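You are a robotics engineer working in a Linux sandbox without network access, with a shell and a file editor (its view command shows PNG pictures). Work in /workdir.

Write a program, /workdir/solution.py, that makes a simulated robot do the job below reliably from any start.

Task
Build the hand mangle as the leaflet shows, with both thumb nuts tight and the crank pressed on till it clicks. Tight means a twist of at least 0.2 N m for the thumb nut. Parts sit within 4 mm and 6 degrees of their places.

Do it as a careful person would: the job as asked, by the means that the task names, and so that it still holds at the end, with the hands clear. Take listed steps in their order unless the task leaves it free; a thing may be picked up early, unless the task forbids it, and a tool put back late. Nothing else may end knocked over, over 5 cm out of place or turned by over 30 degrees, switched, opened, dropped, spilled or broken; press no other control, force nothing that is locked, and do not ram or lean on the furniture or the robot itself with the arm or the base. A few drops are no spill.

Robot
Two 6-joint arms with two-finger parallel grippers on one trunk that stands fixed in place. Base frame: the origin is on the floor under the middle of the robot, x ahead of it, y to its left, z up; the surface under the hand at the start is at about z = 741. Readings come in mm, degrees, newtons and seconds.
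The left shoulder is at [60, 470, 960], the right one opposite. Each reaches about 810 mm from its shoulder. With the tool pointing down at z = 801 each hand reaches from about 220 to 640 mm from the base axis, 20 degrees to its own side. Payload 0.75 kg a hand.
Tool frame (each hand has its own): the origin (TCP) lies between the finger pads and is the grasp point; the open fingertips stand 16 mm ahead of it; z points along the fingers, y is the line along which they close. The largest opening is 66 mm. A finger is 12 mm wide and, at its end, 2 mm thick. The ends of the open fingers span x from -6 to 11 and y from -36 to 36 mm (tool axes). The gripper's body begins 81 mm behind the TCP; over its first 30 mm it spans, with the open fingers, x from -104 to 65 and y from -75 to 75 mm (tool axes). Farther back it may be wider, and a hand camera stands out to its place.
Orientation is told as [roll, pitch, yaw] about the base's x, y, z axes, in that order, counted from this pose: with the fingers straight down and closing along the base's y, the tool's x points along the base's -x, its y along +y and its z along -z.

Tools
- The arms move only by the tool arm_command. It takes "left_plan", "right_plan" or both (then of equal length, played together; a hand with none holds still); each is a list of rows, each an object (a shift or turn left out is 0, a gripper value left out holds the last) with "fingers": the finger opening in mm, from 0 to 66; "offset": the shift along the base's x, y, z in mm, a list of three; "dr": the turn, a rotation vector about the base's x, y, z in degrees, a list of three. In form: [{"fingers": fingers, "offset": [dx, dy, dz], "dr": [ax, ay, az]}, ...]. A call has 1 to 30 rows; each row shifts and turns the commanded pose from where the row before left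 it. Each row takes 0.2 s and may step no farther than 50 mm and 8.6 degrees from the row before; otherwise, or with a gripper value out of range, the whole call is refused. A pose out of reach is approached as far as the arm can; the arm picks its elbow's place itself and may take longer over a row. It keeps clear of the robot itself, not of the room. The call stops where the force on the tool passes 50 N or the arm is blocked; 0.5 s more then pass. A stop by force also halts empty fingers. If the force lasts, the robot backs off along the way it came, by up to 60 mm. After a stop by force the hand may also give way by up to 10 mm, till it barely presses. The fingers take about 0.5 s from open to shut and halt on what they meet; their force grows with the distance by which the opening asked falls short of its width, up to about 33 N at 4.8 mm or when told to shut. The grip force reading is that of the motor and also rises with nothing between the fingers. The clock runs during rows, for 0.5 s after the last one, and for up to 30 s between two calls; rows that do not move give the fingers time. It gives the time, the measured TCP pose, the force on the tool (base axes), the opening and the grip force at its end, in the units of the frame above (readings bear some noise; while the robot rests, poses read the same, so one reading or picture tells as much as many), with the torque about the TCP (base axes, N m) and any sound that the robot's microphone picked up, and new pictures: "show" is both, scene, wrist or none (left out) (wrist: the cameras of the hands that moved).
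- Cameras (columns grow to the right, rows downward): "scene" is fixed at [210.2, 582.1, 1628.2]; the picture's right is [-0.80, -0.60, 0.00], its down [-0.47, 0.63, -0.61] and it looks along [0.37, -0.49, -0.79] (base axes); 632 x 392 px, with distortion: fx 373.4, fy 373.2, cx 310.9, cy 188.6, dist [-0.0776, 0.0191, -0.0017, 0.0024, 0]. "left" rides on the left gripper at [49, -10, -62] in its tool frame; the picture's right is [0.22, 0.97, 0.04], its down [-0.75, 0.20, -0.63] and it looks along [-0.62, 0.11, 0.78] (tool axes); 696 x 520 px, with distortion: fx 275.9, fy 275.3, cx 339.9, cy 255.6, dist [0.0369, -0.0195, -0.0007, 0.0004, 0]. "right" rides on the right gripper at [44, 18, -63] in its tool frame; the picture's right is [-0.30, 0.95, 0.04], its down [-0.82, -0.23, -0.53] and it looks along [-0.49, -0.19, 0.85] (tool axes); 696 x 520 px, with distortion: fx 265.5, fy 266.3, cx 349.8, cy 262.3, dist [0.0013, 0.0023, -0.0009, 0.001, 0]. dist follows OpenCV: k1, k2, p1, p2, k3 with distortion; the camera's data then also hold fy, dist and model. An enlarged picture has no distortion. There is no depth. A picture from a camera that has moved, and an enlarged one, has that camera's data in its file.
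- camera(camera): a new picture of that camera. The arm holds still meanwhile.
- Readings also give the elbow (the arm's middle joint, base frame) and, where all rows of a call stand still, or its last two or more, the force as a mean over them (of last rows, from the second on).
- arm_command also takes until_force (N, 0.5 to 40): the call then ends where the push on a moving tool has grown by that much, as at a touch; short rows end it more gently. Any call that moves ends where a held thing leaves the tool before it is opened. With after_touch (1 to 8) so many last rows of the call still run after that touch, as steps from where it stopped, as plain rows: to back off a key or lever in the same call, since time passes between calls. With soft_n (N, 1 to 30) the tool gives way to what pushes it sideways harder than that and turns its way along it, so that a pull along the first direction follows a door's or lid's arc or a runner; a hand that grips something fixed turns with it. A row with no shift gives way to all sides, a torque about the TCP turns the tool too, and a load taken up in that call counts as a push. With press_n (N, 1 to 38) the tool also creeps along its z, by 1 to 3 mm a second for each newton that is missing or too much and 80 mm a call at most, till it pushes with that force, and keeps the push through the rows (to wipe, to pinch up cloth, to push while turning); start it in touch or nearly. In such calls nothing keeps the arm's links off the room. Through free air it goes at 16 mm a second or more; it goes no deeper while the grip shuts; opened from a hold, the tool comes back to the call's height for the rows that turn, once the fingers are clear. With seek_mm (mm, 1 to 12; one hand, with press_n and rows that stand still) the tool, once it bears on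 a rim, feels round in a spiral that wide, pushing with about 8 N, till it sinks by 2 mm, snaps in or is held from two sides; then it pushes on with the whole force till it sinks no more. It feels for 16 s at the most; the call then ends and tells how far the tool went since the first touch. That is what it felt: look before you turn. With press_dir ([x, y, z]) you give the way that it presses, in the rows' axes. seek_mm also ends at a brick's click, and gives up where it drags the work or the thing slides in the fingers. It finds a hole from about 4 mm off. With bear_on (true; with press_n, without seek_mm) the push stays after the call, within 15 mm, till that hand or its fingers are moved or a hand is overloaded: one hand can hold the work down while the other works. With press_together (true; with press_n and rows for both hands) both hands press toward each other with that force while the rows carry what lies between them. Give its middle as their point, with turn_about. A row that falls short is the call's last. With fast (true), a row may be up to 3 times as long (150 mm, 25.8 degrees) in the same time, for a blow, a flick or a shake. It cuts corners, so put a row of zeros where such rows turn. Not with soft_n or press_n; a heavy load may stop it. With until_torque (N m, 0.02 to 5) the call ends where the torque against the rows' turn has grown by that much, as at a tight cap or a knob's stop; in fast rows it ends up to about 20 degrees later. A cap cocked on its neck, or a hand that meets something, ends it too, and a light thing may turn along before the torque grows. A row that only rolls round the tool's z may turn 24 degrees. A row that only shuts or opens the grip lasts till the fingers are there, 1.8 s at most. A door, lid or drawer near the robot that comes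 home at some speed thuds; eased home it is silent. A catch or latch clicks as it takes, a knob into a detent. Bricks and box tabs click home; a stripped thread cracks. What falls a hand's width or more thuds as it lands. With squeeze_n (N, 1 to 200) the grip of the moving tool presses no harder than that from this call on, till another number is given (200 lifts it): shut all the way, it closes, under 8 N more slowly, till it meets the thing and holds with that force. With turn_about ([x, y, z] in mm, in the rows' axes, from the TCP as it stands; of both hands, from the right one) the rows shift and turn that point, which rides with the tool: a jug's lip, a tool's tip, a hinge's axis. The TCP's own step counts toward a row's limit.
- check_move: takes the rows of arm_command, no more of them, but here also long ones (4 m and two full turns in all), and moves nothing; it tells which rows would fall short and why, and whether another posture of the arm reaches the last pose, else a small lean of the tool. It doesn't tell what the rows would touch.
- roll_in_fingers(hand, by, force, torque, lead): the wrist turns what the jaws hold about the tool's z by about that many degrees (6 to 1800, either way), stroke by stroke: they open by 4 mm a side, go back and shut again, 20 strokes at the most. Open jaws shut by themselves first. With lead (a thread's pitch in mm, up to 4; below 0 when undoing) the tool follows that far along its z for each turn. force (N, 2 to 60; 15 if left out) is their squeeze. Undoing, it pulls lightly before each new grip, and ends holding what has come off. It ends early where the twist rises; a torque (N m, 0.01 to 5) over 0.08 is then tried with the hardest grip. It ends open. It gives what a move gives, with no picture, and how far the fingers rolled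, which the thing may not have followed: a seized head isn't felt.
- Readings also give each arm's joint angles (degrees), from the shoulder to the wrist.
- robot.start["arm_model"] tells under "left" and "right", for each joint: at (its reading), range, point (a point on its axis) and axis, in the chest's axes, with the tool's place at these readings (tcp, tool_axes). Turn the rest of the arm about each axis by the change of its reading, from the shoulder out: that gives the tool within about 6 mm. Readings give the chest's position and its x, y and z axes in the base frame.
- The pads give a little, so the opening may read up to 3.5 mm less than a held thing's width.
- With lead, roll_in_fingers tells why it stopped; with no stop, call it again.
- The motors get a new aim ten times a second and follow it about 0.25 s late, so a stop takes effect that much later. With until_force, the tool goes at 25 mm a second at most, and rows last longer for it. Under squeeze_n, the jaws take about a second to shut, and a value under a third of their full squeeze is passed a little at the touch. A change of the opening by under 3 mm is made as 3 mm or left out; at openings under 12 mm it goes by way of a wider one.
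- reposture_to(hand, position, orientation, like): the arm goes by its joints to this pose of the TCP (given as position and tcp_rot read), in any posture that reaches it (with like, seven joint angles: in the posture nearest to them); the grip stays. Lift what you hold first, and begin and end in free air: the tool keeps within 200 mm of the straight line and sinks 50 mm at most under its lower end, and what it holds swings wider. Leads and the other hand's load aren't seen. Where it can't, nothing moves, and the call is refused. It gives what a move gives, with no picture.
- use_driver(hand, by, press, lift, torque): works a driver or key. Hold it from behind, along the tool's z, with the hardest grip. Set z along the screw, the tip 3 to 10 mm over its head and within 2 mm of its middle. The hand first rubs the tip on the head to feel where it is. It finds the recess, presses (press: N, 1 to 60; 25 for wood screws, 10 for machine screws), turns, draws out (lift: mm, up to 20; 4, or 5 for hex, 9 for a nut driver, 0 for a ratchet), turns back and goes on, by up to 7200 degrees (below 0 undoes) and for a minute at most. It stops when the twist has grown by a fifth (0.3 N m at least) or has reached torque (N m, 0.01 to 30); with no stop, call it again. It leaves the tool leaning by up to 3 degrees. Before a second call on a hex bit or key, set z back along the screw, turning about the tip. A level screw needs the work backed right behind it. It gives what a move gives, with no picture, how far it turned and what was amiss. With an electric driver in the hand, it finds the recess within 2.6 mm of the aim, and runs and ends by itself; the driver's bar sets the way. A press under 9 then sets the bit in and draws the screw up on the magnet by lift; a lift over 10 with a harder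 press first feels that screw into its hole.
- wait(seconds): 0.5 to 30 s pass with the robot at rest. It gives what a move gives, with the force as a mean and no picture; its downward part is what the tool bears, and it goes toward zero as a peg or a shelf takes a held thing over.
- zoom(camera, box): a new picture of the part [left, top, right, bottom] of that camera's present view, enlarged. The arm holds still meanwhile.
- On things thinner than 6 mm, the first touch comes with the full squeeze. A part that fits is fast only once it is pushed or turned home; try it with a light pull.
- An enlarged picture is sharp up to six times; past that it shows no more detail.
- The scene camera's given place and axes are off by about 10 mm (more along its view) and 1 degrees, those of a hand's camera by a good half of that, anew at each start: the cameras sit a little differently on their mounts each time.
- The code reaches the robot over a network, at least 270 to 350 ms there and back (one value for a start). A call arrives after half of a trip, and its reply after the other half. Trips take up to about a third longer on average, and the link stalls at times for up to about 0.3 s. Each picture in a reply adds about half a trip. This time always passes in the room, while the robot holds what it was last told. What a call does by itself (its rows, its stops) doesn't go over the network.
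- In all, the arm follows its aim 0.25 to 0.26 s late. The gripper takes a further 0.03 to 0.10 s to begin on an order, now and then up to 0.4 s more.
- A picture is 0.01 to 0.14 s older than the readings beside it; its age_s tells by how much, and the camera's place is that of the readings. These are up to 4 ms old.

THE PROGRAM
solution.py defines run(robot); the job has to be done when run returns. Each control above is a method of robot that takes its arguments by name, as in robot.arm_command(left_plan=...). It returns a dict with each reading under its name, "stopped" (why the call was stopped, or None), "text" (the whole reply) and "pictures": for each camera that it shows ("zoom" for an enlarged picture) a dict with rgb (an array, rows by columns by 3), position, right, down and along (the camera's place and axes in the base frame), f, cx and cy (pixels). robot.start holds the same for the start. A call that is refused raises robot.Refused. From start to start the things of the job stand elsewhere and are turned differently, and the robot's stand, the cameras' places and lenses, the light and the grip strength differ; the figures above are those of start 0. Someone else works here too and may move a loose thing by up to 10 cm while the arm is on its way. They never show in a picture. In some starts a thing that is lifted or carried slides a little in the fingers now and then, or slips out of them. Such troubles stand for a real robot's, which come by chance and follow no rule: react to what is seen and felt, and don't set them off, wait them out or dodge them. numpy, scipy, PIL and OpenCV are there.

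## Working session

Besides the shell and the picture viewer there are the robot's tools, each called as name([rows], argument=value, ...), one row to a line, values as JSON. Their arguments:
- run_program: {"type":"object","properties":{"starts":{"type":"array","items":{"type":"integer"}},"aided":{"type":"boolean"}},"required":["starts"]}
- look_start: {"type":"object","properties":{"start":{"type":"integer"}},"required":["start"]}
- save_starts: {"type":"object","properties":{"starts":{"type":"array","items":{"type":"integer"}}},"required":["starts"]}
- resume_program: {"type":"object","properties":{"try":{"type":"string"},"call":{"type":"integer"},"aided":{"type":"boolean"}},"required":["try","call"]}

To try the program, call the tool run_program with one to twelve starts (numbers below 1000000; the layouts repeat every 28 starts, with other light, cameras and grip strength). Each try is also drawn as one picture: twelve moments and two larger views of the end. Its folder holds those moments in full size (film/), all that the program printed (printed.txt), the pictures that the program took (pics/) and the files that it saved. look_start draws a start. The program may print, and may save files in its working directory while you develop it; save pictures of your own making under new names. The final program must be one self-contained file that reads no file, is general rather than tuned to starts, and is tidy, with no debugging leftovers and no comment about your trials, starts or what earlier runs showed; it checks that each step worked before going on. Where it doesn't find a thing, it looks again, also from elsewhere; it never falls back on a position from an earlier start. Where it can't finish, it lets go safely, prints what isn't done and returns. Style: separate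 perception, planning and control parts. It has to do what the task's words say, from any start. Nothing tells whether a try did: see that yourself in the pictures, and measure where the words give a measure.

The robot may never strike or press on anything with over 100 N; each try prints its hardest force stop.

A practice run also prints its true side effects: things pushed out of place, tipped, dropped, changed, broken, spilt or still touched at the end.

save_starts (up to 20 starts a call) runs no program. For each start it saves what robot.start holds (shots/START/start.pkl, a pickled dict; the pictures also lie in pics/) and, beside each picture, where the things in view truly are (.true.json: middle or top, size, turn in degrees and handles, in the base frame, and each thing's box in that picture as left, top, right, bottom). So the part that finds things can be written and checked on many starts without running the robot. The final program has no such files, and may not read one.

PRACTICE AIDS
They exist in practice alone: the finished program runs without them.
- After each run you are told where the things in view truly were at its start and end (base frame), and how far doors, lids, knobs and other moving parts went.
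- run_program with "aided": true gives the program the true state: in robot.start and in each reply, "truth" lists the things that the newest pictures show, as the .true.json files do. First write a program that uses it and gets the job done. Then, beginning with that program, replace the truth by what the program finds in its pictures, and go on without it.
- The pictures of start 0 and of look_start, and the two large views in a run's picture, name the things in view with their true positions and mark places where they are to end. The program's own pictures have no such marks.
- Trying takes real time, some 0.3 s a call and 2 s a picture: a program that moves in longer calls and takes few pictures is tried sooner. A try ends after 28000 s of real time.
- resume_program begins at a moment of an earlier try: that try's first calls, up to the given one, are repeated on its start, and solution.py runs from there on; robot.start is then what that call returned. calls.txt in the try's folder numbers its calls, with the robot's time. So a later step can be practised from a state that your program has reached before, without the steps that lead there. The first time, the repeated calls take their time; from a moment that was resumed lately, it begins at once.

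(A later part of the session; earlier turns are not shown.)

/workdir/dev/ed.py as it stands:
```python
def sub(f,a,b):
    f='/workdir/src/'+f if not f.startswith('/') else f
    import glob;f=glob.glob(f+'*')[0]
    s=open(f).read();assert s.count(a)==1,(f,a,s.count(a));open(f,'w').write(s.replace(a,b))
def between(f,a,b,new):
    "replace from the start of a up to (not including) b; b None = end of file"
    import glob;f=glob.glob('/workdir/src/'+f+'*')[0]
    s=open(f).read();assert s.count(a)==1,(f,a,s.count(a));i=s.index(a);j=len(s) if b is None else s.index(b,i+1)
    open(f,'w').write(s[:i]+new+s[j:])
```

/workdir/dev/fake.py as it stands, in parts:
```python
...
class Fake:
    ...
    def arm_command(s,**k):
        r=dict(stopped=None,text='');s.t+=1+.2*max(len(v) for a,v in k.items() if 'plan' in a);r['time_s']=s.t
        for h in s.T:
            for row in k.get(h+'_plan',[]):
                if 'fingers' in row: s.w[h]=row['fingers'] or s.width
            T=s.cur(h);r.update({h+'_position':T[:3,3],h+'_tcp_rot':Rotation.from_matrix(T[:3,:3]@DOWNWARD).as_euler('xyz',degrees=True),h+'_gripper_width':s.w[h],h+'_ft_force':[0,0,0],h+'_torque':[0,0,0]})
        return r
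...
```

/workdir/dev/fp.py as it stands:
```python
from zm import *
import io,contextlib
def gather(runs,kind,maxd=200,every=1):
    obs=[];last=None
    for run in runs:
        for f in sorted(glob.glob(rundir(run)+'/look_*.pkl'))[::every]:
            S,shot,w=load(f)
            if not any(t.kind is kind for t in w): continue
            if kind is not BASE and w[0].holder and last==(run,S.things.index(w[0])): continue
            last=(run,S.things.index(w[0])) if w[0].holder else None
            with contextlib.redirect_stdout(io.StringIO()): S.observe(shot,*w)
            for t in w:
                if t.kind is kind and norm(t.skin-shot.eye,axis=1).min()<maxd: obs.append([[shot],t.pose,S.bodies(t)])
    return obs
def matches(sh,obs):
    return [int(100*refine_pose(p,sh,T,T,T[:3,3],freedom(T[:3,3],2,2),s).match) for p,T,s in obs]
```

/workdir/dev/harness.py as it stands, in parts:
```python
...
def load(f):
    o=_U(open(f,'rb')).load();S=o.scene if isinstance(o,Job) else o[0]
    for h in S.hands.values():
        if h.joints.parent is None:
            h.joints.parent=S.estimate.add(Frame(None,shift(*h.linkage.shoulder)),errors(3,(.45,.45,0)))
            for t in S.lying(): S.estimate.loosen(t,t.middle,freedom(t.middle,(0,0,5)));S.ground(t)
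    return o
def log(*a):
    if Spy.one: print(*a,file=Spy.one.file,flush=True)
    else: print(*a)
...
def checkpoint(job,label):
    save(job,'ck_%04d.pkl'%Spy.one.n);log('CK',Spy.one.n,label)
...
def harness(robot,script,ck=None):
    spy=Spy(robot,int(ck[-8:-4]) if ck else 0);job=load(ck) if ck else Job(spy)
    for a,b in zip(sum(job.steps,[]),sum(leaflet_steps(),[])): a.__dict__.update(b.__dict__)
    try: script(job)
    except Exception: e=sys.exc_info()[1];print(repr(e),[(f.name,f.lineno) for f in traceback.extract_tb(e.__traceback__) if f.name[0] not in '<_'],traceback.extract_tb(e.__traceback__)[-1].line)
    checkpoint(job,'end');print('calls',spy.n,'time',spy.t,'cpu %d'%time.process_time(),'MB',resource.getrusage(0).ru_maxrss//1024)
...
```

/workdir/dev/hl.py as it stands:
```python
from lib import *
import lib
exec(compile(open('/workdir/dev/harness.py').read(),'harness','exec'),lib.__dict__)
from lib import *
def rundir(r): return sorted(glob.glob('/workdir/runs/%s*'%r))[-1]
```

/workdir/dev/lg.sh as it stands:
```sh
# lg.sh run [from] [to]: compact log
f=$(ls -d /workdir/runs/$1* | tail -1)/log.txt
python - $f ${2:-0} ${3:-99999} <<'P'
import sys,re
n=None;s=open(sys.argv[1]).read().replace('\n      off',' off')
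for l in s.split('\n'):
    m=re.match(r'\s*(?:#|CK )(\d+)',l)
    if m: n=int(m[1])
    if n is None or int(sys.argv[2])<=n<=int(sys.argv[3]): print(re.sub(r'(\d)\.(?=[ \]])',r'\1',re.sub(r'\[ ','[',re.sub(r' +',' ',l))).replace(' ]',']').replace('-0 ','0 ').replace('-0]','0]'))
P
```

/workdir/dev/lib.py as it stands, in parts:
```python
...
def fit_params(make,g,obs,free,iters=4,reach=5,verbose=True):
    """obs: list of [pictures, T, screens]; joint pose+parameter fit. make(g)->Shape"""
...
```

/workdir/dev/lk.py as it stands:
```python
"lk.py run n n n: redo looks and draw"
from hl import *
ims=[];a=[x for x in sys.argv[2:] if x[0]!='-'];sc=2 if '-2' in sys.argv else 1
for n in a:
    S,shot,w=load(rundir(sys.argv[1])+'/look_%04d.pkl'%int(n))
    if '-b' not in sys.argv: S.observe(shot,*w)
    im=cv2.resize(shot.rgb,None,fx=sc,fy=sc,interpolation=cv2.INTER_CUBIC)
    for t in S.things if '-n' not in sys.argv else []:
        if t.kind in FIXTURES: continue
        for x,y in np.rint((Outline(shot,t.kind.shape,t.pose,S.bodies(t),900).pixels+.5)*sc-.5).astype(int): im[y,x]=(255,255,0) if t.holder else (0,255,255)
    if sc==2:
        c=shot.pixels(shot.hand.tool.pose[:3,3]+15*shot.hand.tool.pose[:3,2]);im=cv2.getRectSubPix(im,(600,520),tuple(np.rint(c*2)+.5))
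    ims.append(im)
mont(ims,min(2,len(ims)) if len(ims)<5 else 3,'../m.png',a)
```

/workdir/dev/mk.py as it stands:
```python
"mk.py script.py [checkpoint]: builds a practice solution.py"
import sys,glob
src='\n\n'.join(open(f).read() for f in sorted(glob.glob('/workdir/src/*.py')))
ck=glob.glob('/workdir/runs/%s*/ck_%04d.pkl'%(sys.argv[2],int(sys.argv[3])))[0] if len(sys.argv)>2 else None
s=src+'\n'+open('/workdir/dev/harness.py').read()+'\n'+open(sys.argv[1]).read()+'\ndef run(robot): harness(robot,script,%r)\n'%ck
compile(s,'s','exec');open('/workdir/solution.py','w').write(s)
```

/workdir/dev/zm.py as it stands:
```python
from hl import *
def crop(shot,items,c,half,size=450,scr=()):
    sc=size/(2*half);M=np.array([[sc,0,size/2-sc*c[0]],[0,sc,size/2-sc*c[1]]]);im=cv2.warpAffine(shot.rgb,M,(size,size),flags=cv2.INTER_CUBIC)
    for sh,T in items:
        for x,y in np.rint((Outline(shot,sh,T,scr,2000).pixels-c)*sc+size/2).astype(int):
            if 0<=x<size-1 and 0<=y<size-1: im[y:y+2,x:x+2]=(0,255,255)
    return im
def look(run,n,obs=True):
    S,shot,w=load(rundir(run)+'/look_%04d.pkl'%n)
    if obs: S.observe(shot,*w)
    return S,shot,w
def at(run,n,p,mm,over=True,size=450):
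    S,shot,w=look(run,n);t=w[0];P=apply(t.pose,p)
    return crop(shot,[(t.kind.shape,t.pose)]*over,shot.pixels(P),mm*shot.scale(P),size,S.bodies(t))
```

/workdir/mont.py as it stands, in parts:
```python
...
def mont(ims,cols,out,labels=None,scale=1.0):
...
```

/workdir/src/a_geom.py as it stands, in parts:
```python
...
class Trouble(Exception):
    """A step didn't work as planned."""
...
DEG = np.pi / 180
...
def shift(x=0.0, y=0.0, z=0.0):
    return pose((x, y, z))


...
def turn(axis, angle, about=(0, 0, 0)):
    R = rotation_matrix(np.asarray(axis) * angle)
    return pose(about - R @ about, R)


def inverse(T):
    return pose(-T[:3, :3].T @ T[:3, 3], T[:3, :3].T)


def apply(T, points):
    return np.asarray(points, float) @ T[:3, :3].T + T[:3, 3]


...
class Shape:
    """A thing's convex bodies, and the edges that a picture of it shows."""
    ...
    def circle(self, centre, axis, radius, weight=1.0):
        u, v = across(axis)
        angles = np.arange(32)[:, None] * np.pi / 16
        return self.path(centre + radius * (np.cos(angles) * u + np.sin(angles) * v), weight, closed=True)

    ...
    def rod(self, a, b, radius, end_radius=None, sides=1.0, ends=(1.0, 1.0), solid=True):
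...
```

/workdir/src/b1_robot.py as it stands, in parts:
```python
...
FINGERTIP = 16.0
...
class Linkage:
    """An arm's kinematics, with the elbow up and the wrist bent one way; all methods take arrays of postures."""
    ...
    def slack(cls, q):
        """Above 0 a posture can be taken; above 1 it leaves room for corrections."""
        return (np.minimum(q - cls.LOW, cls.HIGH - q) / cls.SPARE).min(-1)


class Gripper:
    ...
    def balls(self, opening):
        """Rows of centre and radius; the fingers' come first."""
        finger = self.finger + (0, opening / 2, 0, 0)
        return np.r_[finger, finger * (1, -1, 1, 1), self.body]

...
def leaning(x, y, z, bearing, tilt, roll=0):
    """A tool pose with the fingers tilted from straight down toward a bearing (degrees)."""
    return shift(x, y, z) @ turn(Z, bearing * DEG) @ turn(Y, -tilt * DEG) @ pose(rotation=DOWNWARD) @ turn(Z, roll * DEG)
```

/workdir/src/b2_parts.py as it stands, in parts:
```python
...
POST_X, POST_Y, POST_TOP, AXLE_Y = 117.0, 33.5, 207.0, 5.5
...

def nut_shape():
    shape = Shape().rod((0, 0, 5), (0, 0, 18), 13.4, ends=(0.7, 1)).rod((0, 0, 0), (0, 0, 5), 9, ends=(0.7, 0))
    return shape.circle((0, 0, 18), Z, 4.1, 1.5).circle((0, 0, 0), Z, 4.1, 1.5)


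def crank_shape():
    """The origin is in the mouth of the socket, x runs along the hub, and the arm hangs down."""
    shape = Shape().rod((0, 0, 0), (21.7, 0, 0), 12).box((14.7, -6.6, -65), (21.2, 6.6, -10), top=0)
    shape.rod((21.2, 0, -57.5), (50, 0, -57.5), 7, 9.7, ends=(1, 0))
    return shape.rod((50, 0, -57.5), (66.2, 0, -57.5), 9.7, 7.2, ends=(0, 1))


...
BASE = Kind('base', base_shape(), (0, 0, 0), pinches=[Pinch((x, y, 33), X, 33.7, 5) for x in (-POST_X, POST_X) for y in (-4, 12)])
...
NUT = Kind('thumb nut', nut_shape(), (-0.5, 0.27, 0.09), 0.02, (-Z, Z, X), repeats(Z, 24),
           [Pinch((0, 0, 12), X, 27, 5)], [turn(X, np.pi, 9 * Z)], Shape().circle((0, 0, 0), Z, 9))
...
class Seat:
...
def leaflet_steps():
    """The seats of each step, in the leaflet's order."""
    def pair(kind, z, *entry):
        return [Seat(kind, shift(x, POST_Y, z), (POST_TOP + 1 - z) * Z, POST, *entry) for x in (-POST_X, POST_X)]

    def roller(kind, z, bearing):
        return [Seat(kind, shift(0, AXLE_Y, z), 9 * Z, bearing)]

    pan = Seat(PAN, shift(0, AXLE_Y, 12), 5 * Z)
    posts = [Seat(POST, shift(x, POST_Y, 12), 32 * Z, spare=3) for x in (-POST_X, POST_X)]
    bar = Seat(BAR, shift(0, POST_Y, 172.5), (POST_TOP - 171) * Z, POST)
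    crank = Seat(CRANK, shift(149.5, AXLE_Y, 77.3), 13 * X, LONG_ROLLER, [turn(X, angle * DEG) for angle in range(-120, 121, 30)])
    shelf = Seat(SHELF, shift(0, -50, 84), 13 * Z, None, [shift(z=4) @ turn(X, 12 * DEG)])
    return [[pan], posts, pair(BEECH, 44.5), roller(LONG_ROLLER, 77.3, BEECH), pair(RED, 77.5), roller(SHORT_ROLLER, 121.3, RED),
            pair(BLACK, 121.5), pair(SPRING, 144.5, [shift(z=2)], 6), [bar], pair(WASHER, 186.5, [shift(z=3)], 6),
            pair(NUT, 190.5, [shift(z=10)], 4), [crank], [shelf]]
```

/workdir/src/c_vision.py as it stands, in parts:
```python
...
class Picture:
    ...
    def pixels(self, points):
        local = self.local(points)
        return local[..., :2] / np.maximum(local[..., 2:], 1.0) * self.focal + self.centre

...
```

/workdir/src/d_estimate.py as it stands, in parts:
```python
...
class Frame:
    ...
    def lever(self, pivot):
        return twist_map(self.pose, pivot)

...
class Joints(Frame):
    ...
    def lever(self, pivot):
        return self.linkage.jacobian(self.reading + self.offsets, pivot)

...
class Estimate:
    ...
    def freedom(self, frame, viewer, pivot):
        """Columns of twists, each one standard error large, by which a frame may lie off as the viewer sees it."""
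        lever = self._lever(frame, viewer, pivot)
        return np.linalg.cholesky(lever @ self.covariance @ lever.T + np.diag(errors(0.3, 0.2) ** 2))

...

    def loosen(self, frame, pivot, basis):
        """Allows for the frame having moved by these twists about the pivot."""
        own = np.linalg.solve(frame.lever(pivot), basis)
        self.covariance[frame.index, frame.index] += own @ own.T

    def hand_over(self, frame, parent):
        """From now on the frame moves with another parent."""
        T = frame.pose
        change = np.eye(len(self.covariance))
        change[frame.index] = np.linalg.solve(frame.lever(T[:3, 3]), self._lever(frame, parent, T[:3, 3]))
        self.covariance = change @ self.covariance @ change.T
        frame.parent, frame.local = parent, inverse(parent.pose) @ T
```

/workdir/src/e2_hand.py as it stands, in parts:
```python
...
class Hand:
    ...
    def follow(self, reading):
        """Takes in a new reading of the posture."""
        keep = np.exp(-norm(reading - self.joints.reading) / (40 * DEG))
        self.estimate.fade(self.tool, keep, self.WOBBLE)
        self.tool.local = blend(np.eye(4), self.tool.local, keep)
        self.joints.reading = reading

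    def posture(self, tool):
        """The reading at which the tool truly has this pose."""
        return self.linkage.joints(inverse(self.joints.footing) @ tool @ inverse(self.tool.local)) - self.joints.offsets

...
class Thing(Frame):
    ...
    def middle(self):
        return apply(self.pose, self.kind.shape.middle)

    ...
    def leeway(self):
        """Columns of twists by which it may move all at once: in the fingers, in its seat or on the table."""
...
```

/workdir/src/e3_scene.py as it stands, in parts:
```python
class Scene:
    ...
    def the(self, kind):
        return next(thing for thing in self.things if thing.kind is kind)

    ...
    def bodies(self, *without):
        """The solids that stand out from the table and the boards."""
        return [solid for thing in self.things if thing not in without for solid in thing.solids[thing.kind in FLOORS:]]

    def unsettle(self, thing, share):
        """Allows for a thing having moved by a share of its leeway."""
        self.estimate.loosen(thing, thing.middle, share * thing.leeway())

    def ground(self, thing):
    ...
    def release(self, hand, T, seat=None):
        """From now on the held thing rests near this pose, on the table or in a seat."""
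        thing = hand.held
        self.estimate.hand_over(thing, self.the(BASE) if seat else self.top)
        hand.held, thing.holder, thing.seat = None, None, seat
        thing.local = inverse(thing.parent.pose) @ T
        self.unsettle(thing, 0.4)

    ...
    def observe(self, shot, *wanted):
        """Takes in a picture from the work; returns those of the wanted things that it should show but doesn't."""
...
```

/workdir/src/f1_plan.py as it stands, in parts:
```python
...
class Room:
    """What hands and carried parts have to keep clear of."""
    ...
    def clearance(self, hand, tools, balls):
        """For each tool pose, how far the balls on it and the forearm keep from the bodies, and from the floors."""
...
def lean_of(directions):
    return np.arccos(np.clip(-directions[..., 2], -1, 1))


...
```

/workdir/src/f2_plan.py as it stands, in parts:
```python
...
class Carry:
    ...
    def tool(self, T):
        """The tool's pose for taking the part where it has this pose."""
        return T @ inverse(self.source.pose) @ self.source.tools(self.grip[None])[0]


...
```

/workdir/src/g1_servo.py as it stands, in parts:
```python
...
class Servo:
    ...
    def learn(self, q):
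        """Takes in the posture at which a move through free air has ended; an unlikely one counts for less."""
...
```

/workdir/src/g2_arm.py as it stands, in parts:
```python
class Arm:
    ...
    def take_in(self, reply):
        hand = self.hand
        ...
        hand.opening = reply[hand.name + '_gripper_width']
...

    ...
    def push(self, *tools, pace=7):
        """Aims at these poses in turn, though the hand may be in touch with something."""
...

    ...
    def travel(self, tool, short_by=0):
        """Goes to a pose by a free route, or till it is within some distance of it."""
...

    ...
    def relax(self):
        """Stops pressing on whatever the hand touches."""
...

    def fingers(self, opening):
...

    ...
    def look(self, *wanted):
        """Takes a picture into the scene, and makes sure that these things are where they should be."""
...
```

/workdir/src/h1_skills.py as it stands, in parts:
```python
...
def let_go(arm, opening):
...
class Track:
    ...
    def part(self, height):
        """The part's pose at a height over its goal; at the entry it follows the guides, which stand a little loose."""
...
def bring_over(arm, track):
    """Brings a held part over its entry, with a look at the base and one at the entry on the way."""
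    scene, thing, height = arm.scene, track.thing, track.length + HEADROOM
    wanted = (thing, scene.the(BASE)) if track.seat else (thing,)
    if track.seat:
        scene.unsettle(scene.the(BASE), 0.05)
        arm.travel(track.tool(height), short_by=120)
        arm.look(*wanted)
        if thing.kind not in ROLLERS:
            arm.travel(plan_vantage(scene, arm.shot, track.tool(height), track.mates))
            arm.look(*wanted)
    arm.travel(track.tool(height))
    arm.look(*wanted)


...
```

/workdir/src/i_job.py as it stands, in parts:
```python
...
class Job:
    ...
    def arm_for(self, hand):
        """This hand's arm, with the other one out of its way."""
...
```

resume_program(try="031_start2", call=687, aided=true)

```text
start 2: the program ran to its end; ended at 1243 s after 22 calls; force stops 0; side effects: mangle nut1 is still touched; picture: runs/032_start2/film.png
truly, at the start (base frame, mm): mangle base middle [539.0, -49.0, 789.0], turned -99.0 degrees; drip pan middle [596.0, 171.0, 757.0], turned 175.0 degrees; feed shelf middle [367.0, 31.0, 748.0], turned 154.0 degrees; top bar middle [512.0, 233.0, 754.0], turned 176.0 degrees; long axle roller middle [529.0, 393.0, 769.0], turned 85.0 degrees; short axle roller middle [521.0, 318.0, 769.0], turned 85.0 degrees; square post middle [552.0, -264.0, 844.0], turned 88.0 degrees; beech bearing middle [681.0, -395.0, 757.0], turned -162.0 degrees; red bearing middle [463.0, -319.0, 769.0], turned 58.0 degrees; black bearing middle [469.0, -234.0, 758.0], turned 104.0 degrees; pressure spring middle [360.0, -325.0, 761.0], turned 144.0 degrees; thick washer middle [366.0, -383.0, 757.0], turned -93.0 degrees; square post middle [548.0, -315.0, 844.0], turned 79.0 degrees;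 beech bearing middle [418.0, -577.0, 757.0], turned 28.0 degrees; red bearing middle [328.0, -127.0, 763.0], turned 148.0 degrees; black bearing middle [398.0, -110.0, 752.0], turned -167.0 degrees
truly, at the end (base frame, mm): mangle base middle [463.0, -23.0, 789.0], turned -86.0 degrees; drip pan middle [468.0, -23.0, 763.0], turned 94.0 degrees; feed shelf middle [498.0, 495.0, 748.0], turned 179.0 degrees; top bar middle [496.0, -22.0, 921.0], turned 93.0 degrees; long axle roller middle [470.0, -38.0, 818.0], turned -177.0 degrees; short axle roller middle [469.0, -24.0, 863.0], turned 4.0 degrees; square post middle [489.0, 96.0, 850.0], turned -176.0 degrees; beech bearing middle [476.0, 95.0, 802.0], turned -86.0 degrees; red bearing middle [490.0, -139.0, 841.0], turned -87.0 degrees; black bearing middle [490.0, -139.0, 874.0], turned -87.0 degrees; pressure spring middle [504.0, -139.0, 900.0], turned -9.0 degrees; thick washer middle [490.0, 95.0, 930.0], turned 35.0 degrees; square post middle [503.0, -138.0, 850.0], turned 3.0 degrees; beech bearing middle [490.0, -139.0, 802.0], turned -87.0 degrees; red bearing middle [476.0, 94.0, 841.0], turned -86.0 degrees; black bearing middle [476.0, 94.0, 874.0], turned -86.0 degrees
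time_s: 1242.0
left_position: [280.6, 485.7, 1098.7]
left_tcp_rot: [-7.2, -1.0, -0.1]
left_ft_force: [3.4, 0.8, 2.1]
left_mean force: [4.46, 0.34, 2.29]
left_torque: [0.0, -0.17, 0.0]
left_gripper_width: 32.7
left_grasp_force: 0.0
left_joint angles: [-10.7, -25.6, 0.0, 107.8, 7.3, 98.2, -9.9]
left_elbow: [-15.0, 456.0, 1255.9]
right_position: [501.7, -144.1, 955.5]
right_tcp_rot: [3.6, 13.6, -112.4]
right_ft_force: [2.3, 0.2, 10.3]
right_mean force: [1.03, 0.82, 10.59]
right_torque: [0.25, -0.1,
calls 709 time 1242.0 cpu 3 MB 134
```

```bash
cd /workdir/dev && bash lg.sh 032 | cut -c1-170
```

```text
PICK nut right pinch (0, 0, 12) skew [0 0] lean 13/14 from [298.3 -424.3 747.8] to [508.1 -132.4 939.9] seat t0
 #688 R1 z1004 F0 w41.1 
 #689 R10 z840 F-2 
 #690 nut 65>64/87 
 #691 R3 z797 F3 off -3.8,-1.2,-0.1
 #692 nut 56>63/114 | nut 58/153 d0.9,0.3
 #693 R5 z768 F3 off -0.9,-0.3,-0.8
 #694 R1 z768 F5 w27.3 
 #695 R4 z799 F-6 off 0.1,0.4,-0.9
 #696 nut* 61/130 d2.0,1.9 | nut 60/144
CK 696 picked
 #697 R7 z976 F-1 
 #698 base 71>77/192 | nut* 70>72/129 d0.4,1.0 
 #699 R4 z983 F-3 
 #700 base 82/212 | nut* 60>59/132 | post 84/24 | bar 89/314 | black 87/64 | washer 89/58 d1.3,0.8
 #701 R1 z984 F-2 
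 #702 base 72/272 | nut* 60>63/138 | bar 77/364 | black 73/61 | washer 85/54
 #703 R6 z970 F2 offR 0.6,0.7,0.2
 #704 base 66/274 | nut* 61>66/138 | short 79/157 | bar 79/367 | red 57/59 | black 76/60 | washer 81/34
 miss 0.9 h 3.1 0.2,0.8,-0.0
CK 704 lined
 #705 R2 z959 F0 off -0.6,0.8,0.9
 #706 R1 z956 F9 off -1.7,0.9,1.8
 #707 base 72/229 | nut* 60>64/140 | short 68/162 | bar 56/380 d2.0,0.1 | red 50/61 | black 66/63 | washer 43/37
 arrived True h -4.0 [-1.1 -1.2 -4 -0.6 -0.1 -0.1]
CK 707 down
 #708 R2 z956 F10 {'press_n': 8, 'seek_mm': 4, 'press_dir': [0, 0, -1]} {'the right tool went since the first touch': [0.0, 0.3, -0.3]} 
 #709 base 70/228 | nut* 56>66/137 d1.3,4.4 | short 77/164 | bar 55/387 d1.0,0.2 | red 54/62 | black 68/52 | washer 58/20
 arrived True h -3.1 [-1.6 -0.6 -3 1.5 4.9 -0.8]
CK 709 end
```

```bash
cd /workdir/dev && python lk.py 032 692 700 707 709 -2 >/dev/null
```

```text
(no output)
```

View /workdir/m.png

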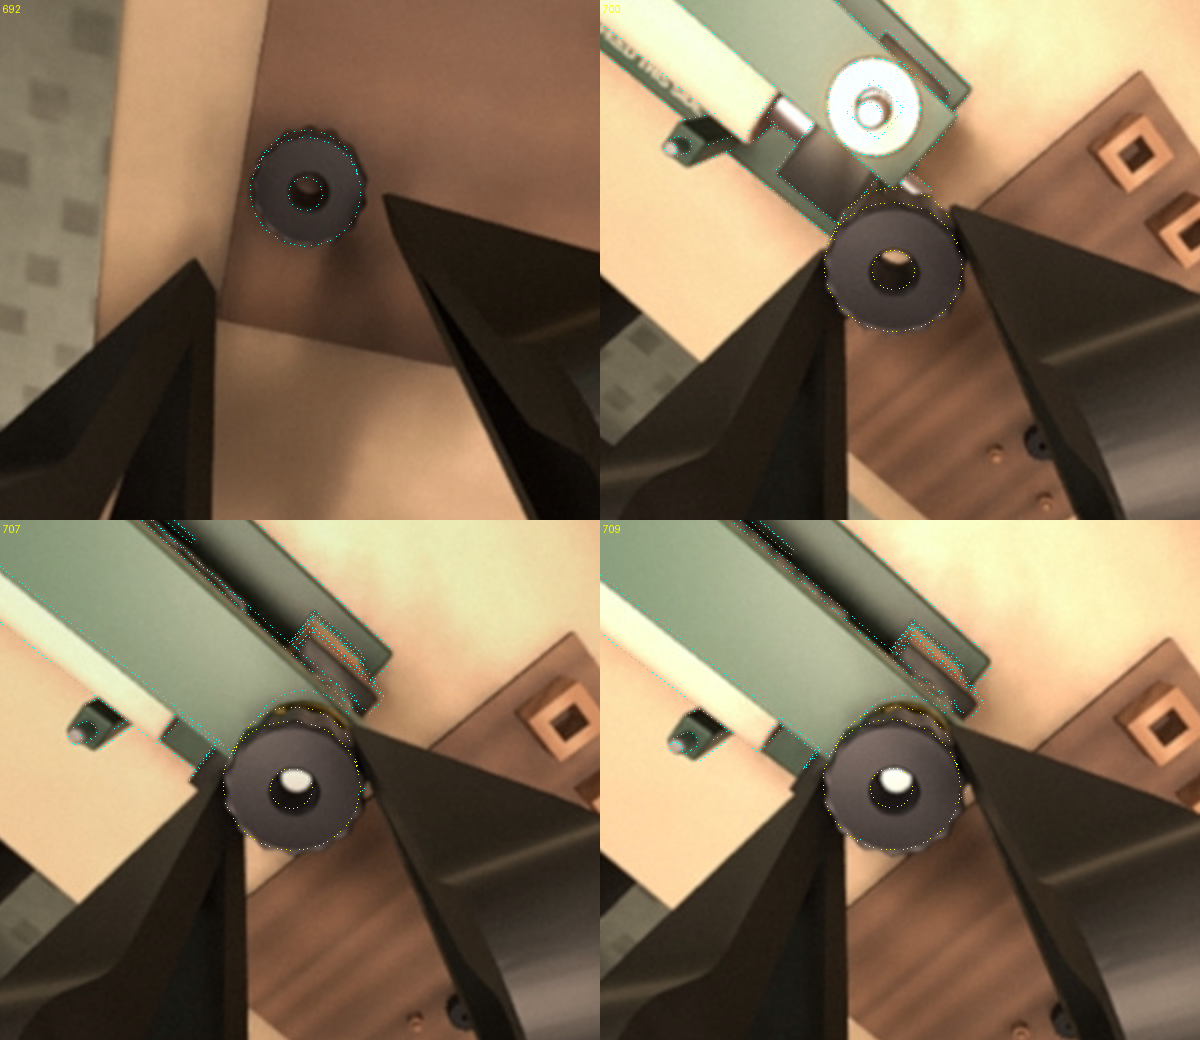

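```bash
cd /workdir/dev && grep -n "^class Shape" -A95 ../src/a_geom.py | grep -v '^\d*-$' | cut -d- -f2- | head -120; cat > t1.py <<'E'
from fp import *
obs=[]
for n in (690,692,696,698,700,702):
    S,shot,w=load(rundir('032')+'/look_%04d.pkl'%n);S.observe(shot,*w)
    for t in S.things:
        if t.kind is NUT and t in shot.fits: obs.append([[shot],t.pose,S.bodies(t)])
for n in (608,612,650,654):
    try: S,shot,w=load(rundir('031')+'/look_%04d.pkl'%n)
    except: continue
    S.observe(shot,*w)
    for t in S.things:
        if t.kind is NUT and t in shot.fits: obs.append([[shot],t.pose,S.bodies(t)])
def make(g):
    shape = Shape().rod((0, 0, g['z0']), (0, 0, 17), g['r'], ends=(1, 0)).rod((0, 0, 0), (0, 0, 5), g['hub'], ends=(0.7, 0))
    return shape.circle((0, 0, 18), Z, g['top']).circle((0, 0, 18), Z, g['hole'], 1.5).circle((0, 0, 0), Z, g['low'], 1.5)
print(matches(NUT.shape,obs))
g=fit_params(make,dict(z0=5,r=13.8,hub=9,top=13,hole=4.8,low=4.5),obs,['z0','r','hub','top','hole','low'],5,3)
print(matches(make(g),obs))
ims=[]
for p,T,s in obs[:12]:
    c=p[0].pixels(apply(T,(0,0,9)));ims.append(cv2.resize(cv2.getRectSubPix(p[0].rgb,(90,90),tuple(c)),None,fx=3,fy=3,interpolation=cv2.INTER_CUBIC))
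mont([np.uint8(255*(i/255)**.6) for i in ims],4,'../m.png')
E
python t1.py | grep -v '#'
```

```text
147:class Shape:
    """A thing's convex bodies, and the edges that a picture of it shows."""

    SPACING = 0.8

    def __init__(self):
        self.solids, self.lines, self.rounds = [], [], []

    def path(self, points, weight=1.0, closed=False):
        points = np.asarray(points, float)
        if closed:
            points = np.r_[points, points[:1]]
            self.lines.append((a, b, weight))
        return self

    def rectangle(self, centre, half_x, half_y, weight=1.0):
        steps = [(-half_x, -half_y, 0), (half_x, -half_y, 0), (half_x, half_y, 0), (-half_x, half_y, 0)]
        return self.path(np.add(centre, steps), weight, closed=True)

    def circle(self, centre, axis, radius, weight=1.0):
        u, v = across(axis)
        angles = np.arange(32)[:, None] * np.pi / 16
        return self.path(centre + radius * (np.cos(angles) * u + np.sin(angles) * v), weight, closed=True)

    def body(self, vertices):
        self.solids.append(Solid(vertices))
        return self

    def block(self, low, high):
        return self.body(corners(low, high))

    def box(self, low, high, top=1.0, sides=1.0, foot=1.0):
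        middle, half = np.add(low, high) / 2, np.subtract(high, low) / 2
        self.rectangle(middle + half * Z, half[0], half[1], top)
        self.rectangle(middle - half * Z, half[0], half[1], foot)
        for x, y in itertools.product(*zip(low[:2], high[:2])):
            self.path([(x, y, low[2]), (x, y, high[2])], sides)
        return self.block(low, high)

    def rod(self, a, b, radius, end_radius=None, sides=1.0, ends=(1.0, 1.0), solid=True):
        a, b = np.asarray(a, float), np.asarray(b, float)
        radii = (radius, radius if end_radius is None else end_radius)
        axis = unit(b - a)
        self.rounds.append((a, b, *radii, sides))
        for centre, r, weight in zip((a, b), radii, ends):
            self.circle(centre, axis, r, weight)
        if solid:
            u, v = across(axis)
            angles = np.arange(12)[:, None] * np.pi / 6
            rim = np.cos(angles) * u + np.sin(angles) * v
            self.body(np.r_[a + radii[0] * rim, b + radii[1] * rim])
        return self

    @classmethod
    def _sample(cls, lines):
        rows = [np.zeros((0, 7))]
        for a, b, weight in lines:
            if weight > 0:
                n = max(1, round(norm(b - a) / cls.SPACING))
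                share = (np.arange(n)[:, None] + 0.5) / n
                rows.append(np.c_[a + share * (b - a), np.tile(np.r_[unit(b - a), weight], (n, 1))])
        return np.concatenate(rows)

    @cached_property
    def _fixed_samples(self):
        return self._sample(self.lines)

    @cached_property
    def vertices(self):
        return np.concatenate([solid.vertices for solid in self.solids])

    @cached_property
    def middle(self):
        return (self.vertices.min(0) + self.vertices.max(0)) / 2

    @cached_property
    def radius(self):
        return norm(self.vertices - self.middle, axis=1).max()

    @cached_property
    def core(self):
        """Points spread through the first two bodies."""
        rng = np.random.default_rng(0)
        return np.concatenate([rng.dirichlet(np.full(len(s.vertices), 2.5 / len(s.vertices)), count) @ s.vertices
                               for s, count in zip(self.solids, (30, 15))])

    @cached_property
    def skin(self):
        """Points along its edges and outlines."""
        points = np.concatenate([self.edges(1e4 * axis)[:, :3] for axis in (X, Y, Z)])
        return points[np.unique(np.rint(points / 9), axis=0, return_index=True)[1]]

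    def edges(self, eye):
        """Rows of point, direction and weight, with the outlines of round bodies as seen from the eye."""
        outlines = []
[64, 60, 59, 61, 59, 73, 60, 60, 69, 66, 61, 63, 63, 62, 61, 65]
{'z0': (7.17, 0.26), 'r': (14.1, 0.25), 'hub': (8.87, 0.46), 'top': (13.35, 0.24), 'hole': (4.89, 0.09), 'low': (4.5, 1.83)}
[63, 70, 74, 68, 73, 69, 63, 74, 63, 71, 71, 80, 71, 70, 73, 76]grep: warning: stray \ before d
```

View /workdir/m.png

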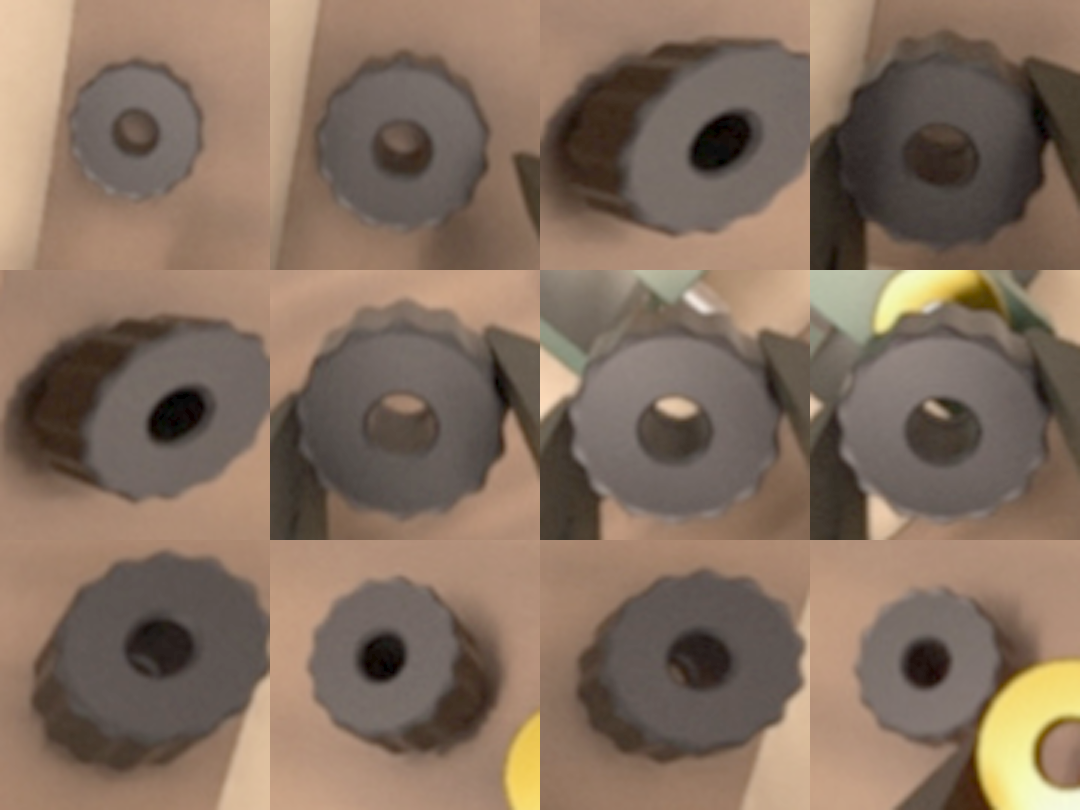

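```bash
cd /workdir/dev && python - <<'E'
from ed import *
between('b2','def nut_shape','def crank_shape','''def nut_shape():
    shape = Shape().rod((0, 0, 6.7), (0, 0, 17), 13.9, ends=(1, 0)).rod((0, 0, 0), (0, 0, 18), 9, ends=(0.7, 0))
    return shape.circle((0, 0, 18), Z, 13.2).circle((0, 0, 18), Z, 4.8, 1.5).circle((0, 0, 0), Z, 4.8, 1.5)


''')
sub('b2','pair(NUT, 190.5, [shift(z=10)], 4)','pair(NUT, 190.5, [shift(z=6)], 3.5)')
between('d_','    def loosen','    def hand_over','''    def loosen(self, shares, pivot, basis):
        """Allows for frames having moved together, each by its share of these twists about the pivot."""
        own = np.zeros((len(self.covariance), basis.shape[1]))
        for frame, share in shares.items():
            own[frame.index] = share * np.linalg.solve(frame.lever(pivot), basis)
        self.covariance += own @ own.T

''')
sub('e3','''self.estimate.loosen(thing, thing.middle, share * thing.leeway())
''','''self.estimate.loosen({thing: share}, thing.middle, thing.leeway())

    def sway(self):
        """Allows for the base having been nudged, and for the posts having swayed with the parts on them."""
        base = self.the(BASE)
        self.unsettle(base, 0.05)
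        stack = {thing: apply(thing.local, thing.kind.shape.vertices) for thing in self.things if thing.seat}
        for side in (-1, 1):
            shares = {thing: (0.5 + side * points[:, 0].mean() / (2 * POST_X)) * points[:, 2].max() / POST_TOP for thing, points in stack.items()}
            self.estimate.loosen(shares, base.middle, freedom(base.middle, (1.5, 1.5, 0)))
        for thing in stack:
            self.unsettle(thing, 0.1)
''')
sub('/workdir/dev/harness.py','loosen(t,t.middle','loosen({t:1},t.middle')
sub('h1','scene.unsettle(scene.the(BASE), 0.05)','scene.sway()')
open('/workdir/src/f2_plan.py','a').write('''

def plan_stroke(scene, nut):
    """The hand that turns a nut best, and its tool's poses through a clockwise stroke, against the nut's middle."""
    room, best = Room(scene, nut), (0, None, None)
    for hand, lean in itertools.product(scene.hands.values(), range(-40, 41, 4)):
        grip = shift(z=3) @ leaning(0, 0, 0, 0, lean) @ shift(z=6 - FINGERTIP)
        grips = np.array([turn(Z, -angle * DEG) @ grip for angle in range(0, 600, 8)])
        tools = shift(*nut.middle) @ grips
        postures = hand.posture(tools)
        good = (Linkage.slack(postures) > 0.8) & (np.abs(np.gradient(postures, axis=0)).max(1) < 20 * DEG)
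        if good.any():
            good[good] = room.clearance(hand, tools[good], hand.gripper.balls(45))[0] > 4
        for first, end in np.flatnonzero(np.diff(np.r_[0, good, 0])).reshape(-1, 2):
            spare = max(end - first - 28, 0) // 2
            stroke = grips[first + spare:end - spare]
            best = max(best, (len(stroke) / (15 + abs(lean)), hand, stroke), key=lambda option: option[0])
    if not best[0]:
        raise Trouble('no hand can turn the thumb nut')
    return best[1:]
''')
E
cat > x3.py <<'E'
def script(job):
    S=job.scene;arm=job.arms[S.hands['right']];nut=arm.hand.held;tr=job.tr
    arm.relax();S.release(arm.hand,tr.part(0),tr.seat);let_go(arm,40);S.sway();arm.look(nut)
    hand,stroke=plan_stroke(S,nut);log(hand.name,len(stroke),lean_of(stroke[0,:3,2])/DEG)
    arm=job.arm_for(hand);arm.fingers(45)
    arm.travel(shift(*nut.middle)@stroke[0])
    for k in range(12):
        S.sway();S.unsettle(nut,.3);arm.look(nut)
        log('nut',apply(inverse(tr.seat.place)@nut.local,(0,0,9))-(0,0,9),apply(inverse(hand.tool.pose),nut.middle))
        checkpoint(job,'stroke')
        arm.push(shift(*nut.middle)@stroke[0]);arm.fingers(0)
        rows=arm.servo.rows(hand.posture(shift(*nut.middle-2*Z)@stroke[1:]))
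        r=arm.robot.arm_command(right_plan=rows[:30],until_torque=.35);arm.take_in(r);log(r['right_torque'],r['right_ft_force'],arm.reading/DEG)
        if r['stopped']: print(r['stopped']);break
        arm.fingers(45)
        arm.follow(hand.posture(shift(*nut.middle)@stroke[::-1]));arm.servo.learn(arm.reading);log(arm.reply['right_torque'])
E
python mk.py x3.py 032 707
```

```text
(no output)
```

resume_program(try="032_start2", call=707, aided=true)

```text
start 2: the program ran to its end; ended at 1422 s after 71 calls; force stops 0; side effects: mangle nut1 is still touched; picture: runs/033_start2/film.png
truly, at the start (base frame, mm): mangle base middle [539.0, -49.0, 789.0], turned -99.0 degrees; drip pan middle [596.0, 171.0, 757.0], turned 175.0 degrees; feed shelf middle [367.0, 31.0, 748.0], turned 154.0 degrees; top bar middle [512.0, 233.0, 754.0], turned 176.0 degrees; long axle roller middle [529.0, 393.0, 769.0], turned 85.0 degrees; short axle roller middle [521.0, 318.0, 769.0], turned 85.0 degrees; square post middle [552.0, -264.0, 844.0], turned 88.0 degrees; beech bearing middle [681.0, -395.0, 757.0], turned -162.0 degrees; red bearing middle [463.0, -319.0, 769.0], turned 58.0 degrees; black bearing middle [469.0, -234.0, 758.0], turned 104.0 degrees; pressure spring middle [360.0, -325.0, 761.0], turned 144.0 degrees; thick washer middle [366.0, -383.0, 757.0], turned -93.0 degrees; square post middle [548.0, -315.0, 844.0], turned 79.0 degrees; beech bearing middle [418.0, -577.0, 757.0], turned 28.0 degrees; red bearing middle [328.0, -127.0, 763.0], turned 148.0 degrees; black bearing middle [398.0, -110.0, 752.0], turned -167.0 degrees
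truly, at the end (base frame, mm): mangle base middle [463.0, -23.0, 789.0], turned -86.0 degrees; drip pan middle [468.0, -23.0, 763.0], turned 94.0 degrees; feed shelf middle [498.0, 495.0, 748.0], turned 179.0 degrees; top bar middle [496.0, -24.0, 921.0], turned 93.0 degrees; long axle roller middle [470.0, -38.0, 818.0], turned -177.0 degrees; short axle roller middle [469.0, -24.0, 863.0], turned 3.0 degrees; square post middle [489.0, 95.0, 850.0], turned -176.0 degrees; beech bearing middle [476.0, 95.0, 802.0], turned -86.0 degrees; red bearing middle [489.0, -140.0, 841.0], turned -87.0 degrees; black bearing middle [489.0, -140.0, 875.0], turned -87.0 degrees; pressure spring middle [502.0, -140.0, 900.0], turned -7.0 degrees; thick washer middle [490.0, 93.0, 930.0], turned 36.0 degrees; square post middle [503.0, -139.0, 851.0], turned 3.0 degrees; beech bearing middle [489.0, -139.0, 802.0], turned -87.0 degrees; red bearing middle [476.0, 94.0, 841.0], turned -86.0 degrees; black bearing middle [476.0, 94.0, 875.0], turned -86.0 degrees
stopped in row 3 (right hand): the torque grew by the amount asked; the commanded pose is now the measured one
calls 778 time 1421.5 cpu 4 MB 122
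```

```bash
cd /workdir/dev && bash lg.sh 033 | cut -c1-120
```

```text
 #708 R1 z956 F-2 
 #709 R1 z956 F-2 w40.2 
 #710 R6 z1016 F-4 off -0.9,0.1,2.3
 #711 base 82/239 | nut 73>75/93 d1.1,1.5 | bar 85/302 d1.3,0.8
right 28 0.0
 #712 R1 z1016 F-4 w45.3 
 #713 R30 z1045 F2 
 #714 R3 z970 F3 
 #715 base 72/222 d1.3,0.2 | nut 63/133 d2.2,0.9 | short 82/81 d0.9,0.1 | bar 64/234 d1.7,0.1 | red 64/46 | black 73/147
nut [1.3 -0.7 9.7] [2.5 2.4 19.8]
CK 715 stroke
 #716 R2 z962 F3 off 0.5,-1.0,-1.3
 #717 R1 z962 F-1 w27.3 
 #718 R27 z961 F12 {'until_torque': 0.35} 
[-0.22, 0.61, -0.04] [9.7, 8.4, 11.5] [37.7 48.1 33.4 -3.3 99.8 138.4]
 #719 R1 z959 F3 w45.3 
 #720 R28 z960 F-3 
[0.14, -0.15, 0.02]
 #721 base 75/228 d0.9,0.1 | nut 64>65/140 d1.7,1.7 | short 84/86 | bar 83/217 | red 72/80 | black 79/135 | washer 77/33
nut [2.1 -0.1 8.5] [0.1 -0.5 12.1]
CK 721 stroke
 #722 R1 z959 F3 off -1.8,0.1,-2.2
 #723 R1 z960 F0 w27.6 
 #724 R27 z959 F5 {'until_torque': 0.35} 
[-0.1, 0.18, 0.01] [8.1, 6.1, 4.9] [37.7 47.7 34.5 -3.4 99 138.1]
 #725 R1 z957 F-2 w45.6 
 #726 R28 z967 F-3 
[0.05, -0.16, -0.02]
 #727 base 73/195 | nut 68/134 d1.2,0.5 | short 82/87 | bar 83/216 | red 75/78 | black 76/146 | washer 74/35
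nut [2.2 -0.6 7.8] [1.9 -1.1 18.8]
CK 727 stroke
 #728 R1 z960 F-1 off 0.4,-1.1,-0.5
 #729 R1 z959 F0 w27.0 
 #730 R28 z958 F9 {'until_torque': 0.35} 
[-0.22, 0.58, -0.01] [6.5, 5.4, 9.0] [37.8 47.3 35.5 -3.6 98.2 138.4]
 #731 R1 z956 F3 w45.0 
 #732 R28 z955 F-4 
[0.06, -0.19, 0.02]
 #733 base 72/229 | nut 59/144 d1.2,0.7 | short 86/88 | bar 83/221 | red 73/85 | black 77/138 | washer 72/35
nut [2.3 -0.1 6.8] [-0.5 -0.4 7.6]
CK 733 stroke
 #734 R1 z963 F2 off 0.3,0.3,3.5
 #735 R1 z964 F0 w27.0 
 #736 R27 z964 F13 {'until_torque': 0.35} 
[-0.06, 0.55, 0.04] [9.1, 7.2, 13.0] [37.5 46.8 35.2 -3.3 98.5 138.3]
 #737 R1 z959 F3 w45.0 
 #738 R28 z960 F1 
[-0.09, 0.19, -0.02]
 #739 base 73/220 | nut 61>63/140 d2.1,0.7 | short 86/81 | bar 83/220 | red 66/52 | black 77/137 | washer 75/31
nut [3.7 -0.7 5.8] [0.8 1.1 13.6]
CK 739 stroke
 #740 R1 z958 F3 off 0.7,-0.8,-1.0
 #741 R1 z958 F1 w27.3 
 #742 R27 z957 F7 {'until_torque': 0.35} 
[0.1, 0.27, 0.05] [4.4, 4.3, 6.6] [37.7 47 36.1 -3.3 97.8 137.8]
 #743 R1 z955 F3 w45.3 
 #744 R28 z955 F2 
[-0.04, 0.18, -0.03]
 #745 base 72/198 | nut 61>60/144 d0.8,0.4 | short 85/87 | bar 84/224 | red 72/80 | black 82/135 | washer 77/31
nut [3.5 -0.4 5.2] [-0.4 -0.5 9.6]
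CK 745 stroke
 #746 R1 z959 F-3 off -0.9,0.5,0.3
 #747 R1 z959 F3 w27.9 
 #748 R27 z959 F0 {'until_torque': 0.35} 
[-0.08, 0.12, 0.01] [-4.6, -2.5, 0.3] [37.5 47 35.9 -3.3 98.2 137.9]
 #749 R1 z958 F1 w44.7 
 #750 R28 z958 F-3 
[0.02, -0.08, 0.0]
 #751 base 72/229 | nut 65>66/138 d1.2,0.4 | short 83/86 | bar 82/221 | red 75/81 | black 75/137 | washer 72/31
nut [2.8 -0.2 4.5] [-1.6 -0.7 13.5]
CK 751 stroke
 #752 R1 z957 F3 off 1.5,0.3,-0.2
 #753 R1 z957 F2 w27.6 
 #754 R27 z958 F-4 {'until_torque': 0.35} 
[0.11, 0.24, 0.05] [-0.8, 0.0, -3.8] [37.7 47.1 35.8 -3.4 98.6 137.7]
 #755 R1 z960 F-4 w44.4 
 #756 R28 z956 F0 
[0.01, -0.06, -0.05]
 #757 base 72/222 | nut 62>63/141 d1.4,0.0 | short 87/74 | bar 73/240 d1.2,0.2 | red 67/58 | black 75/138 | washer 73/30
nut [4.1 -0.4 3.6] [1.1 1.9 11.5]
CK 757 stroke
 #758 R1 z959 F4 off -1.2,-0.0,1.6
 #759 R1 z959 F0 w27.0 
 #760 R27 z961 F-4 {'until_torque': 0.35} 
[0.29, -0.17, 0.06] [-1.4, 0.6, -3.7] [37.5 46.6 36.2 -3 98.2 137.9]
 #761 R1 z961 F-2 w45.0 
 #762 R28 z955 F2 
[-0.05, 0.17, 0.0]
 #763 base 72/198 | nut 59>62/141 d1.7,0.3 | short 86/84 | bar 81/234 | red 64/67 | black 78/139 | washer 70/28
nut [4.6 -1.8 3.2] [0.9 1.3 11.8]
CK 763 stroke
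 #764 R1 z957 F2 off 0.7,-2.0,0.2
 #765 R1 z957 F0 w27.0 
 #766 R27 z956 F1 {'until_torque': 0.35} 
[0.09, -0.58, 0.06] [3.9, 4.3, 0.6] [37.7 46.4 37.3 -3 97.1 137.6]
 #767 R1 z957 F-1 w45.0 
 #768 R28 z956 F-2 
[0.16, -0.13, -0.04]
 #769 base 72/223 | nut 59>60/139 d1.0,0.6 | short 86/83 | bar 80/231 | red 69/50 | black 76/135 | washer 89/21
nut [5.3 -1.1 3] [-1.6 0.7 12.5]
CK 769 stroke
 #770 R1 z956 F1 off -0.8,-0.0,0.0
 #771 R1 z957 F1 w27.3 
 #772 R27 z960 F4 {'until_torque': 0.35} 
[0.11, 0.02, 0.13] [15.3, 14.3, 3.8] [37.7 45.8 38 -3.3 96.8 136.9]
 #773 R1 z960 F1 w45.3 
 #774 R28 z955 F-4 
[0.17, -0.15, 0.01]
 #775 base 74/219 | nut 62>65/140 d1.9,0.6 | short 87/84 | bar 74/234 | red 69/52 | black 75/136
nut [6.2 -2.4 3.4] [-0.9 0.6 11.4]
CK 775 stroke
 #776 R1 z959 F3 off 0.7,-1.1,2.4
 #777 R1 z959 F2 w27.0 
 #778 R27 z959 F7 {'until_torque': 0.35} {'stopped': 'stopped in row 3 (right hand): the torque grew by the amount asked
[-0.03, 0.48, -0.02] [8.9, 6.2, 6.8] [37.5 45.2 39.3 -3.9 96.6 -62.1]
CK 778 end
```

```bash
cd /workdir/dev && cat > x3.py <<'E'
def script(job):
    S=job.scene;arm=job.arms[S.hands['right']]
    def go(rows,**k):
        r=arm.robot.arm_command(right_plan=rows,**k);arm.take_in(r)
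        print(len(rows),k,r['right_torque'][2],r['right_joint angles'][-1],r['right_gripper_width'],(r['stopped'] or '')[:20],[l for l in r['text'].split('\n') if 'sound' in l or 'heard' in l])
    go([{'dr':[0,0,-4]}]*8,until_torque=.35)
    go([{'dr':[0,0,-4]}]*8,until_torque=.35)
    for k in range(6): go([{'dr':[0,0,-1]}])
    for k in range(6): go([{'dr':[0,0,-4]}])
    go([{'dr':[0,0,-8]}]*6)
    go([{'dr':[0,0,-8]}]*6)
    for k in range(12): go([{'dr':[0,0,2]}])
E
python mk.py x3.py 033 778
```

```text
(no output)
```

resume_program(try="033_start2", call=778, aided=true)

```text
start 2: the program ran to its end; ended at 1455 s after 28 calls; force stops 0; side effects: mangle nut1 is still touched; picture: runs/034_start2/film.png
truly, at the start (base frame, mm): mangle base middle [539.0, -49.0, 789.0], turned -99.0 degrees; drip pan middle [596.0, 171.0, 757.0], turned 175.0 degrees; feed shelf middle [367.0, 31.0, 748.0], turned 154.0 degrees; top bar middle [512.0, 233.0, 754.0], turned 176.0 degrees; long axle roller middle [529.0, 393.0, 769.0], turned 85.0 degrees; short axle roller middle [521.0, 318.0, 769.0], turned 85.0 degrees; square post middle [552.0, -264.0, 844.0], turned 88.0 degrees; beech bearing middle [681.0, -395.0, 757.0], turned -162.0 degrees; red bearing middle [463.0, -319.0, 769.0], turned 58.0 degrees; black bearing middle [469.0, -234.0, 758.0], turned 104.0 degrees; pressure spring middle [360.0, -325.0, 761.0], turned 144.0 degrees; thick washer middle [366.0, -383.0, 757.0], turned -93.0 degrees; square post middle [548.0, -315.0, 844.0], turned 79.0 degrees; beech bearing middle [418.0, -577.0, 757.0], turned 28.0 degrees; red bearing middle [328.0, -127.0, 763.0], turned 148.0 degrees; black bearing middle [398.0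, -110.0, 752.0], turned -167.0 degrees
truly, at the end (base frame, mm): mangle base middle [463.0, -23.0, 789.0], turned -86.0 degrees; drip pan middle [468.0, -23.0, 763.0], turned 94.0 degrees; feed shelf middle [498.0, 495.0, 748.0], turned 179.0 degrees; top bar middle [498.0, -18.0, 921.0], turned 94.0 degrees; long axle roller middle [471.0, -37.0, 818.0], turned -176.0 degrees; short axle roller middle [470.0, -22.0, 863.0], turned 4.0 degrees; square post middle [489.0, 97.0, 850.0], turned -176.0 degrees; beech bearing middle [476.0, 95.0, 802.0], turned -86.0 degrees; red bearing middle [491.0, -137.0, 841.0], turned -86.0 degrees; black bearing middle [492.0, -137.0, 875.0], turned -86.0 degrees; pressure spring middle [506.0, -135.0, 900.0], turned -6.0 degrees; thick washer middle [489.0, 99.0, 930.0], turned 37.0 degrees; square post middle [505.0, -136.0, 851.0], turned 4.0 degrees; beech bearing middle [491.0, -138.0, 802.0], turned -87.0 degrees; red bearing middle [476.0, 96.0, 841.0], turned -86.0 degrees; black bearing middle [476.0, 96.0, 875.0], turned -86.0 degrees
8 {'until_torque': 0.35} -0.04 -59.0 27.0 stopped in row 4 (ri []
8 {'until_torque': 0.35} -0.09 -56.4 26.7 stopped in row 4 (ri []
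1 {} 0.07 -56.5 26.7  []
1 {} 0.11 -55.8 26.7  []
1 {} 0.18 -55.1 26.7  []
1 {} 0.18 -54.7 26.7  []
1 {} 0.36 -54.4 26.7  []
1 {} 0.39 -53.9 26.7  []
1 {} 0.59 -51.1 26.7  []
1 {} 0.65 -47.2 26.7  []
1 {} 0.71 -43.8 26.7  []
1 {} 0.79 -40.1 26.7  []
1 {} 0.2 -33.1 25.2  []
1 {} 0.43 -30.0 24.6  []
6 {} 0.0 -2.8 0.0 stopped in row 4 (ri []
6 {} -0.02 44.4 0.0  []
1 {} -0.05 43.1 0.0  []
1 {} -0.01 41.1 0.0  []
1 {} 0.01 39.0 0.0  []
1 {} 0.01 37.2 0.0  []
1 {} 0.03 35.1 0.0  []
1 {} 0.02 33.3 0.0  []
1 {} 0.03 31.0 0.0  []
1 {} -0.04 29.2 0.0  []
1 {} 0.01 27.0 0.0  []
1 {} 0.04 25.4 0.0  []
1 {} 0.0 23.2 0.0  []
1 {} 0.0 21.5 0.0  []
calls 806 time 1455.3 cpu 1 MB 90
```

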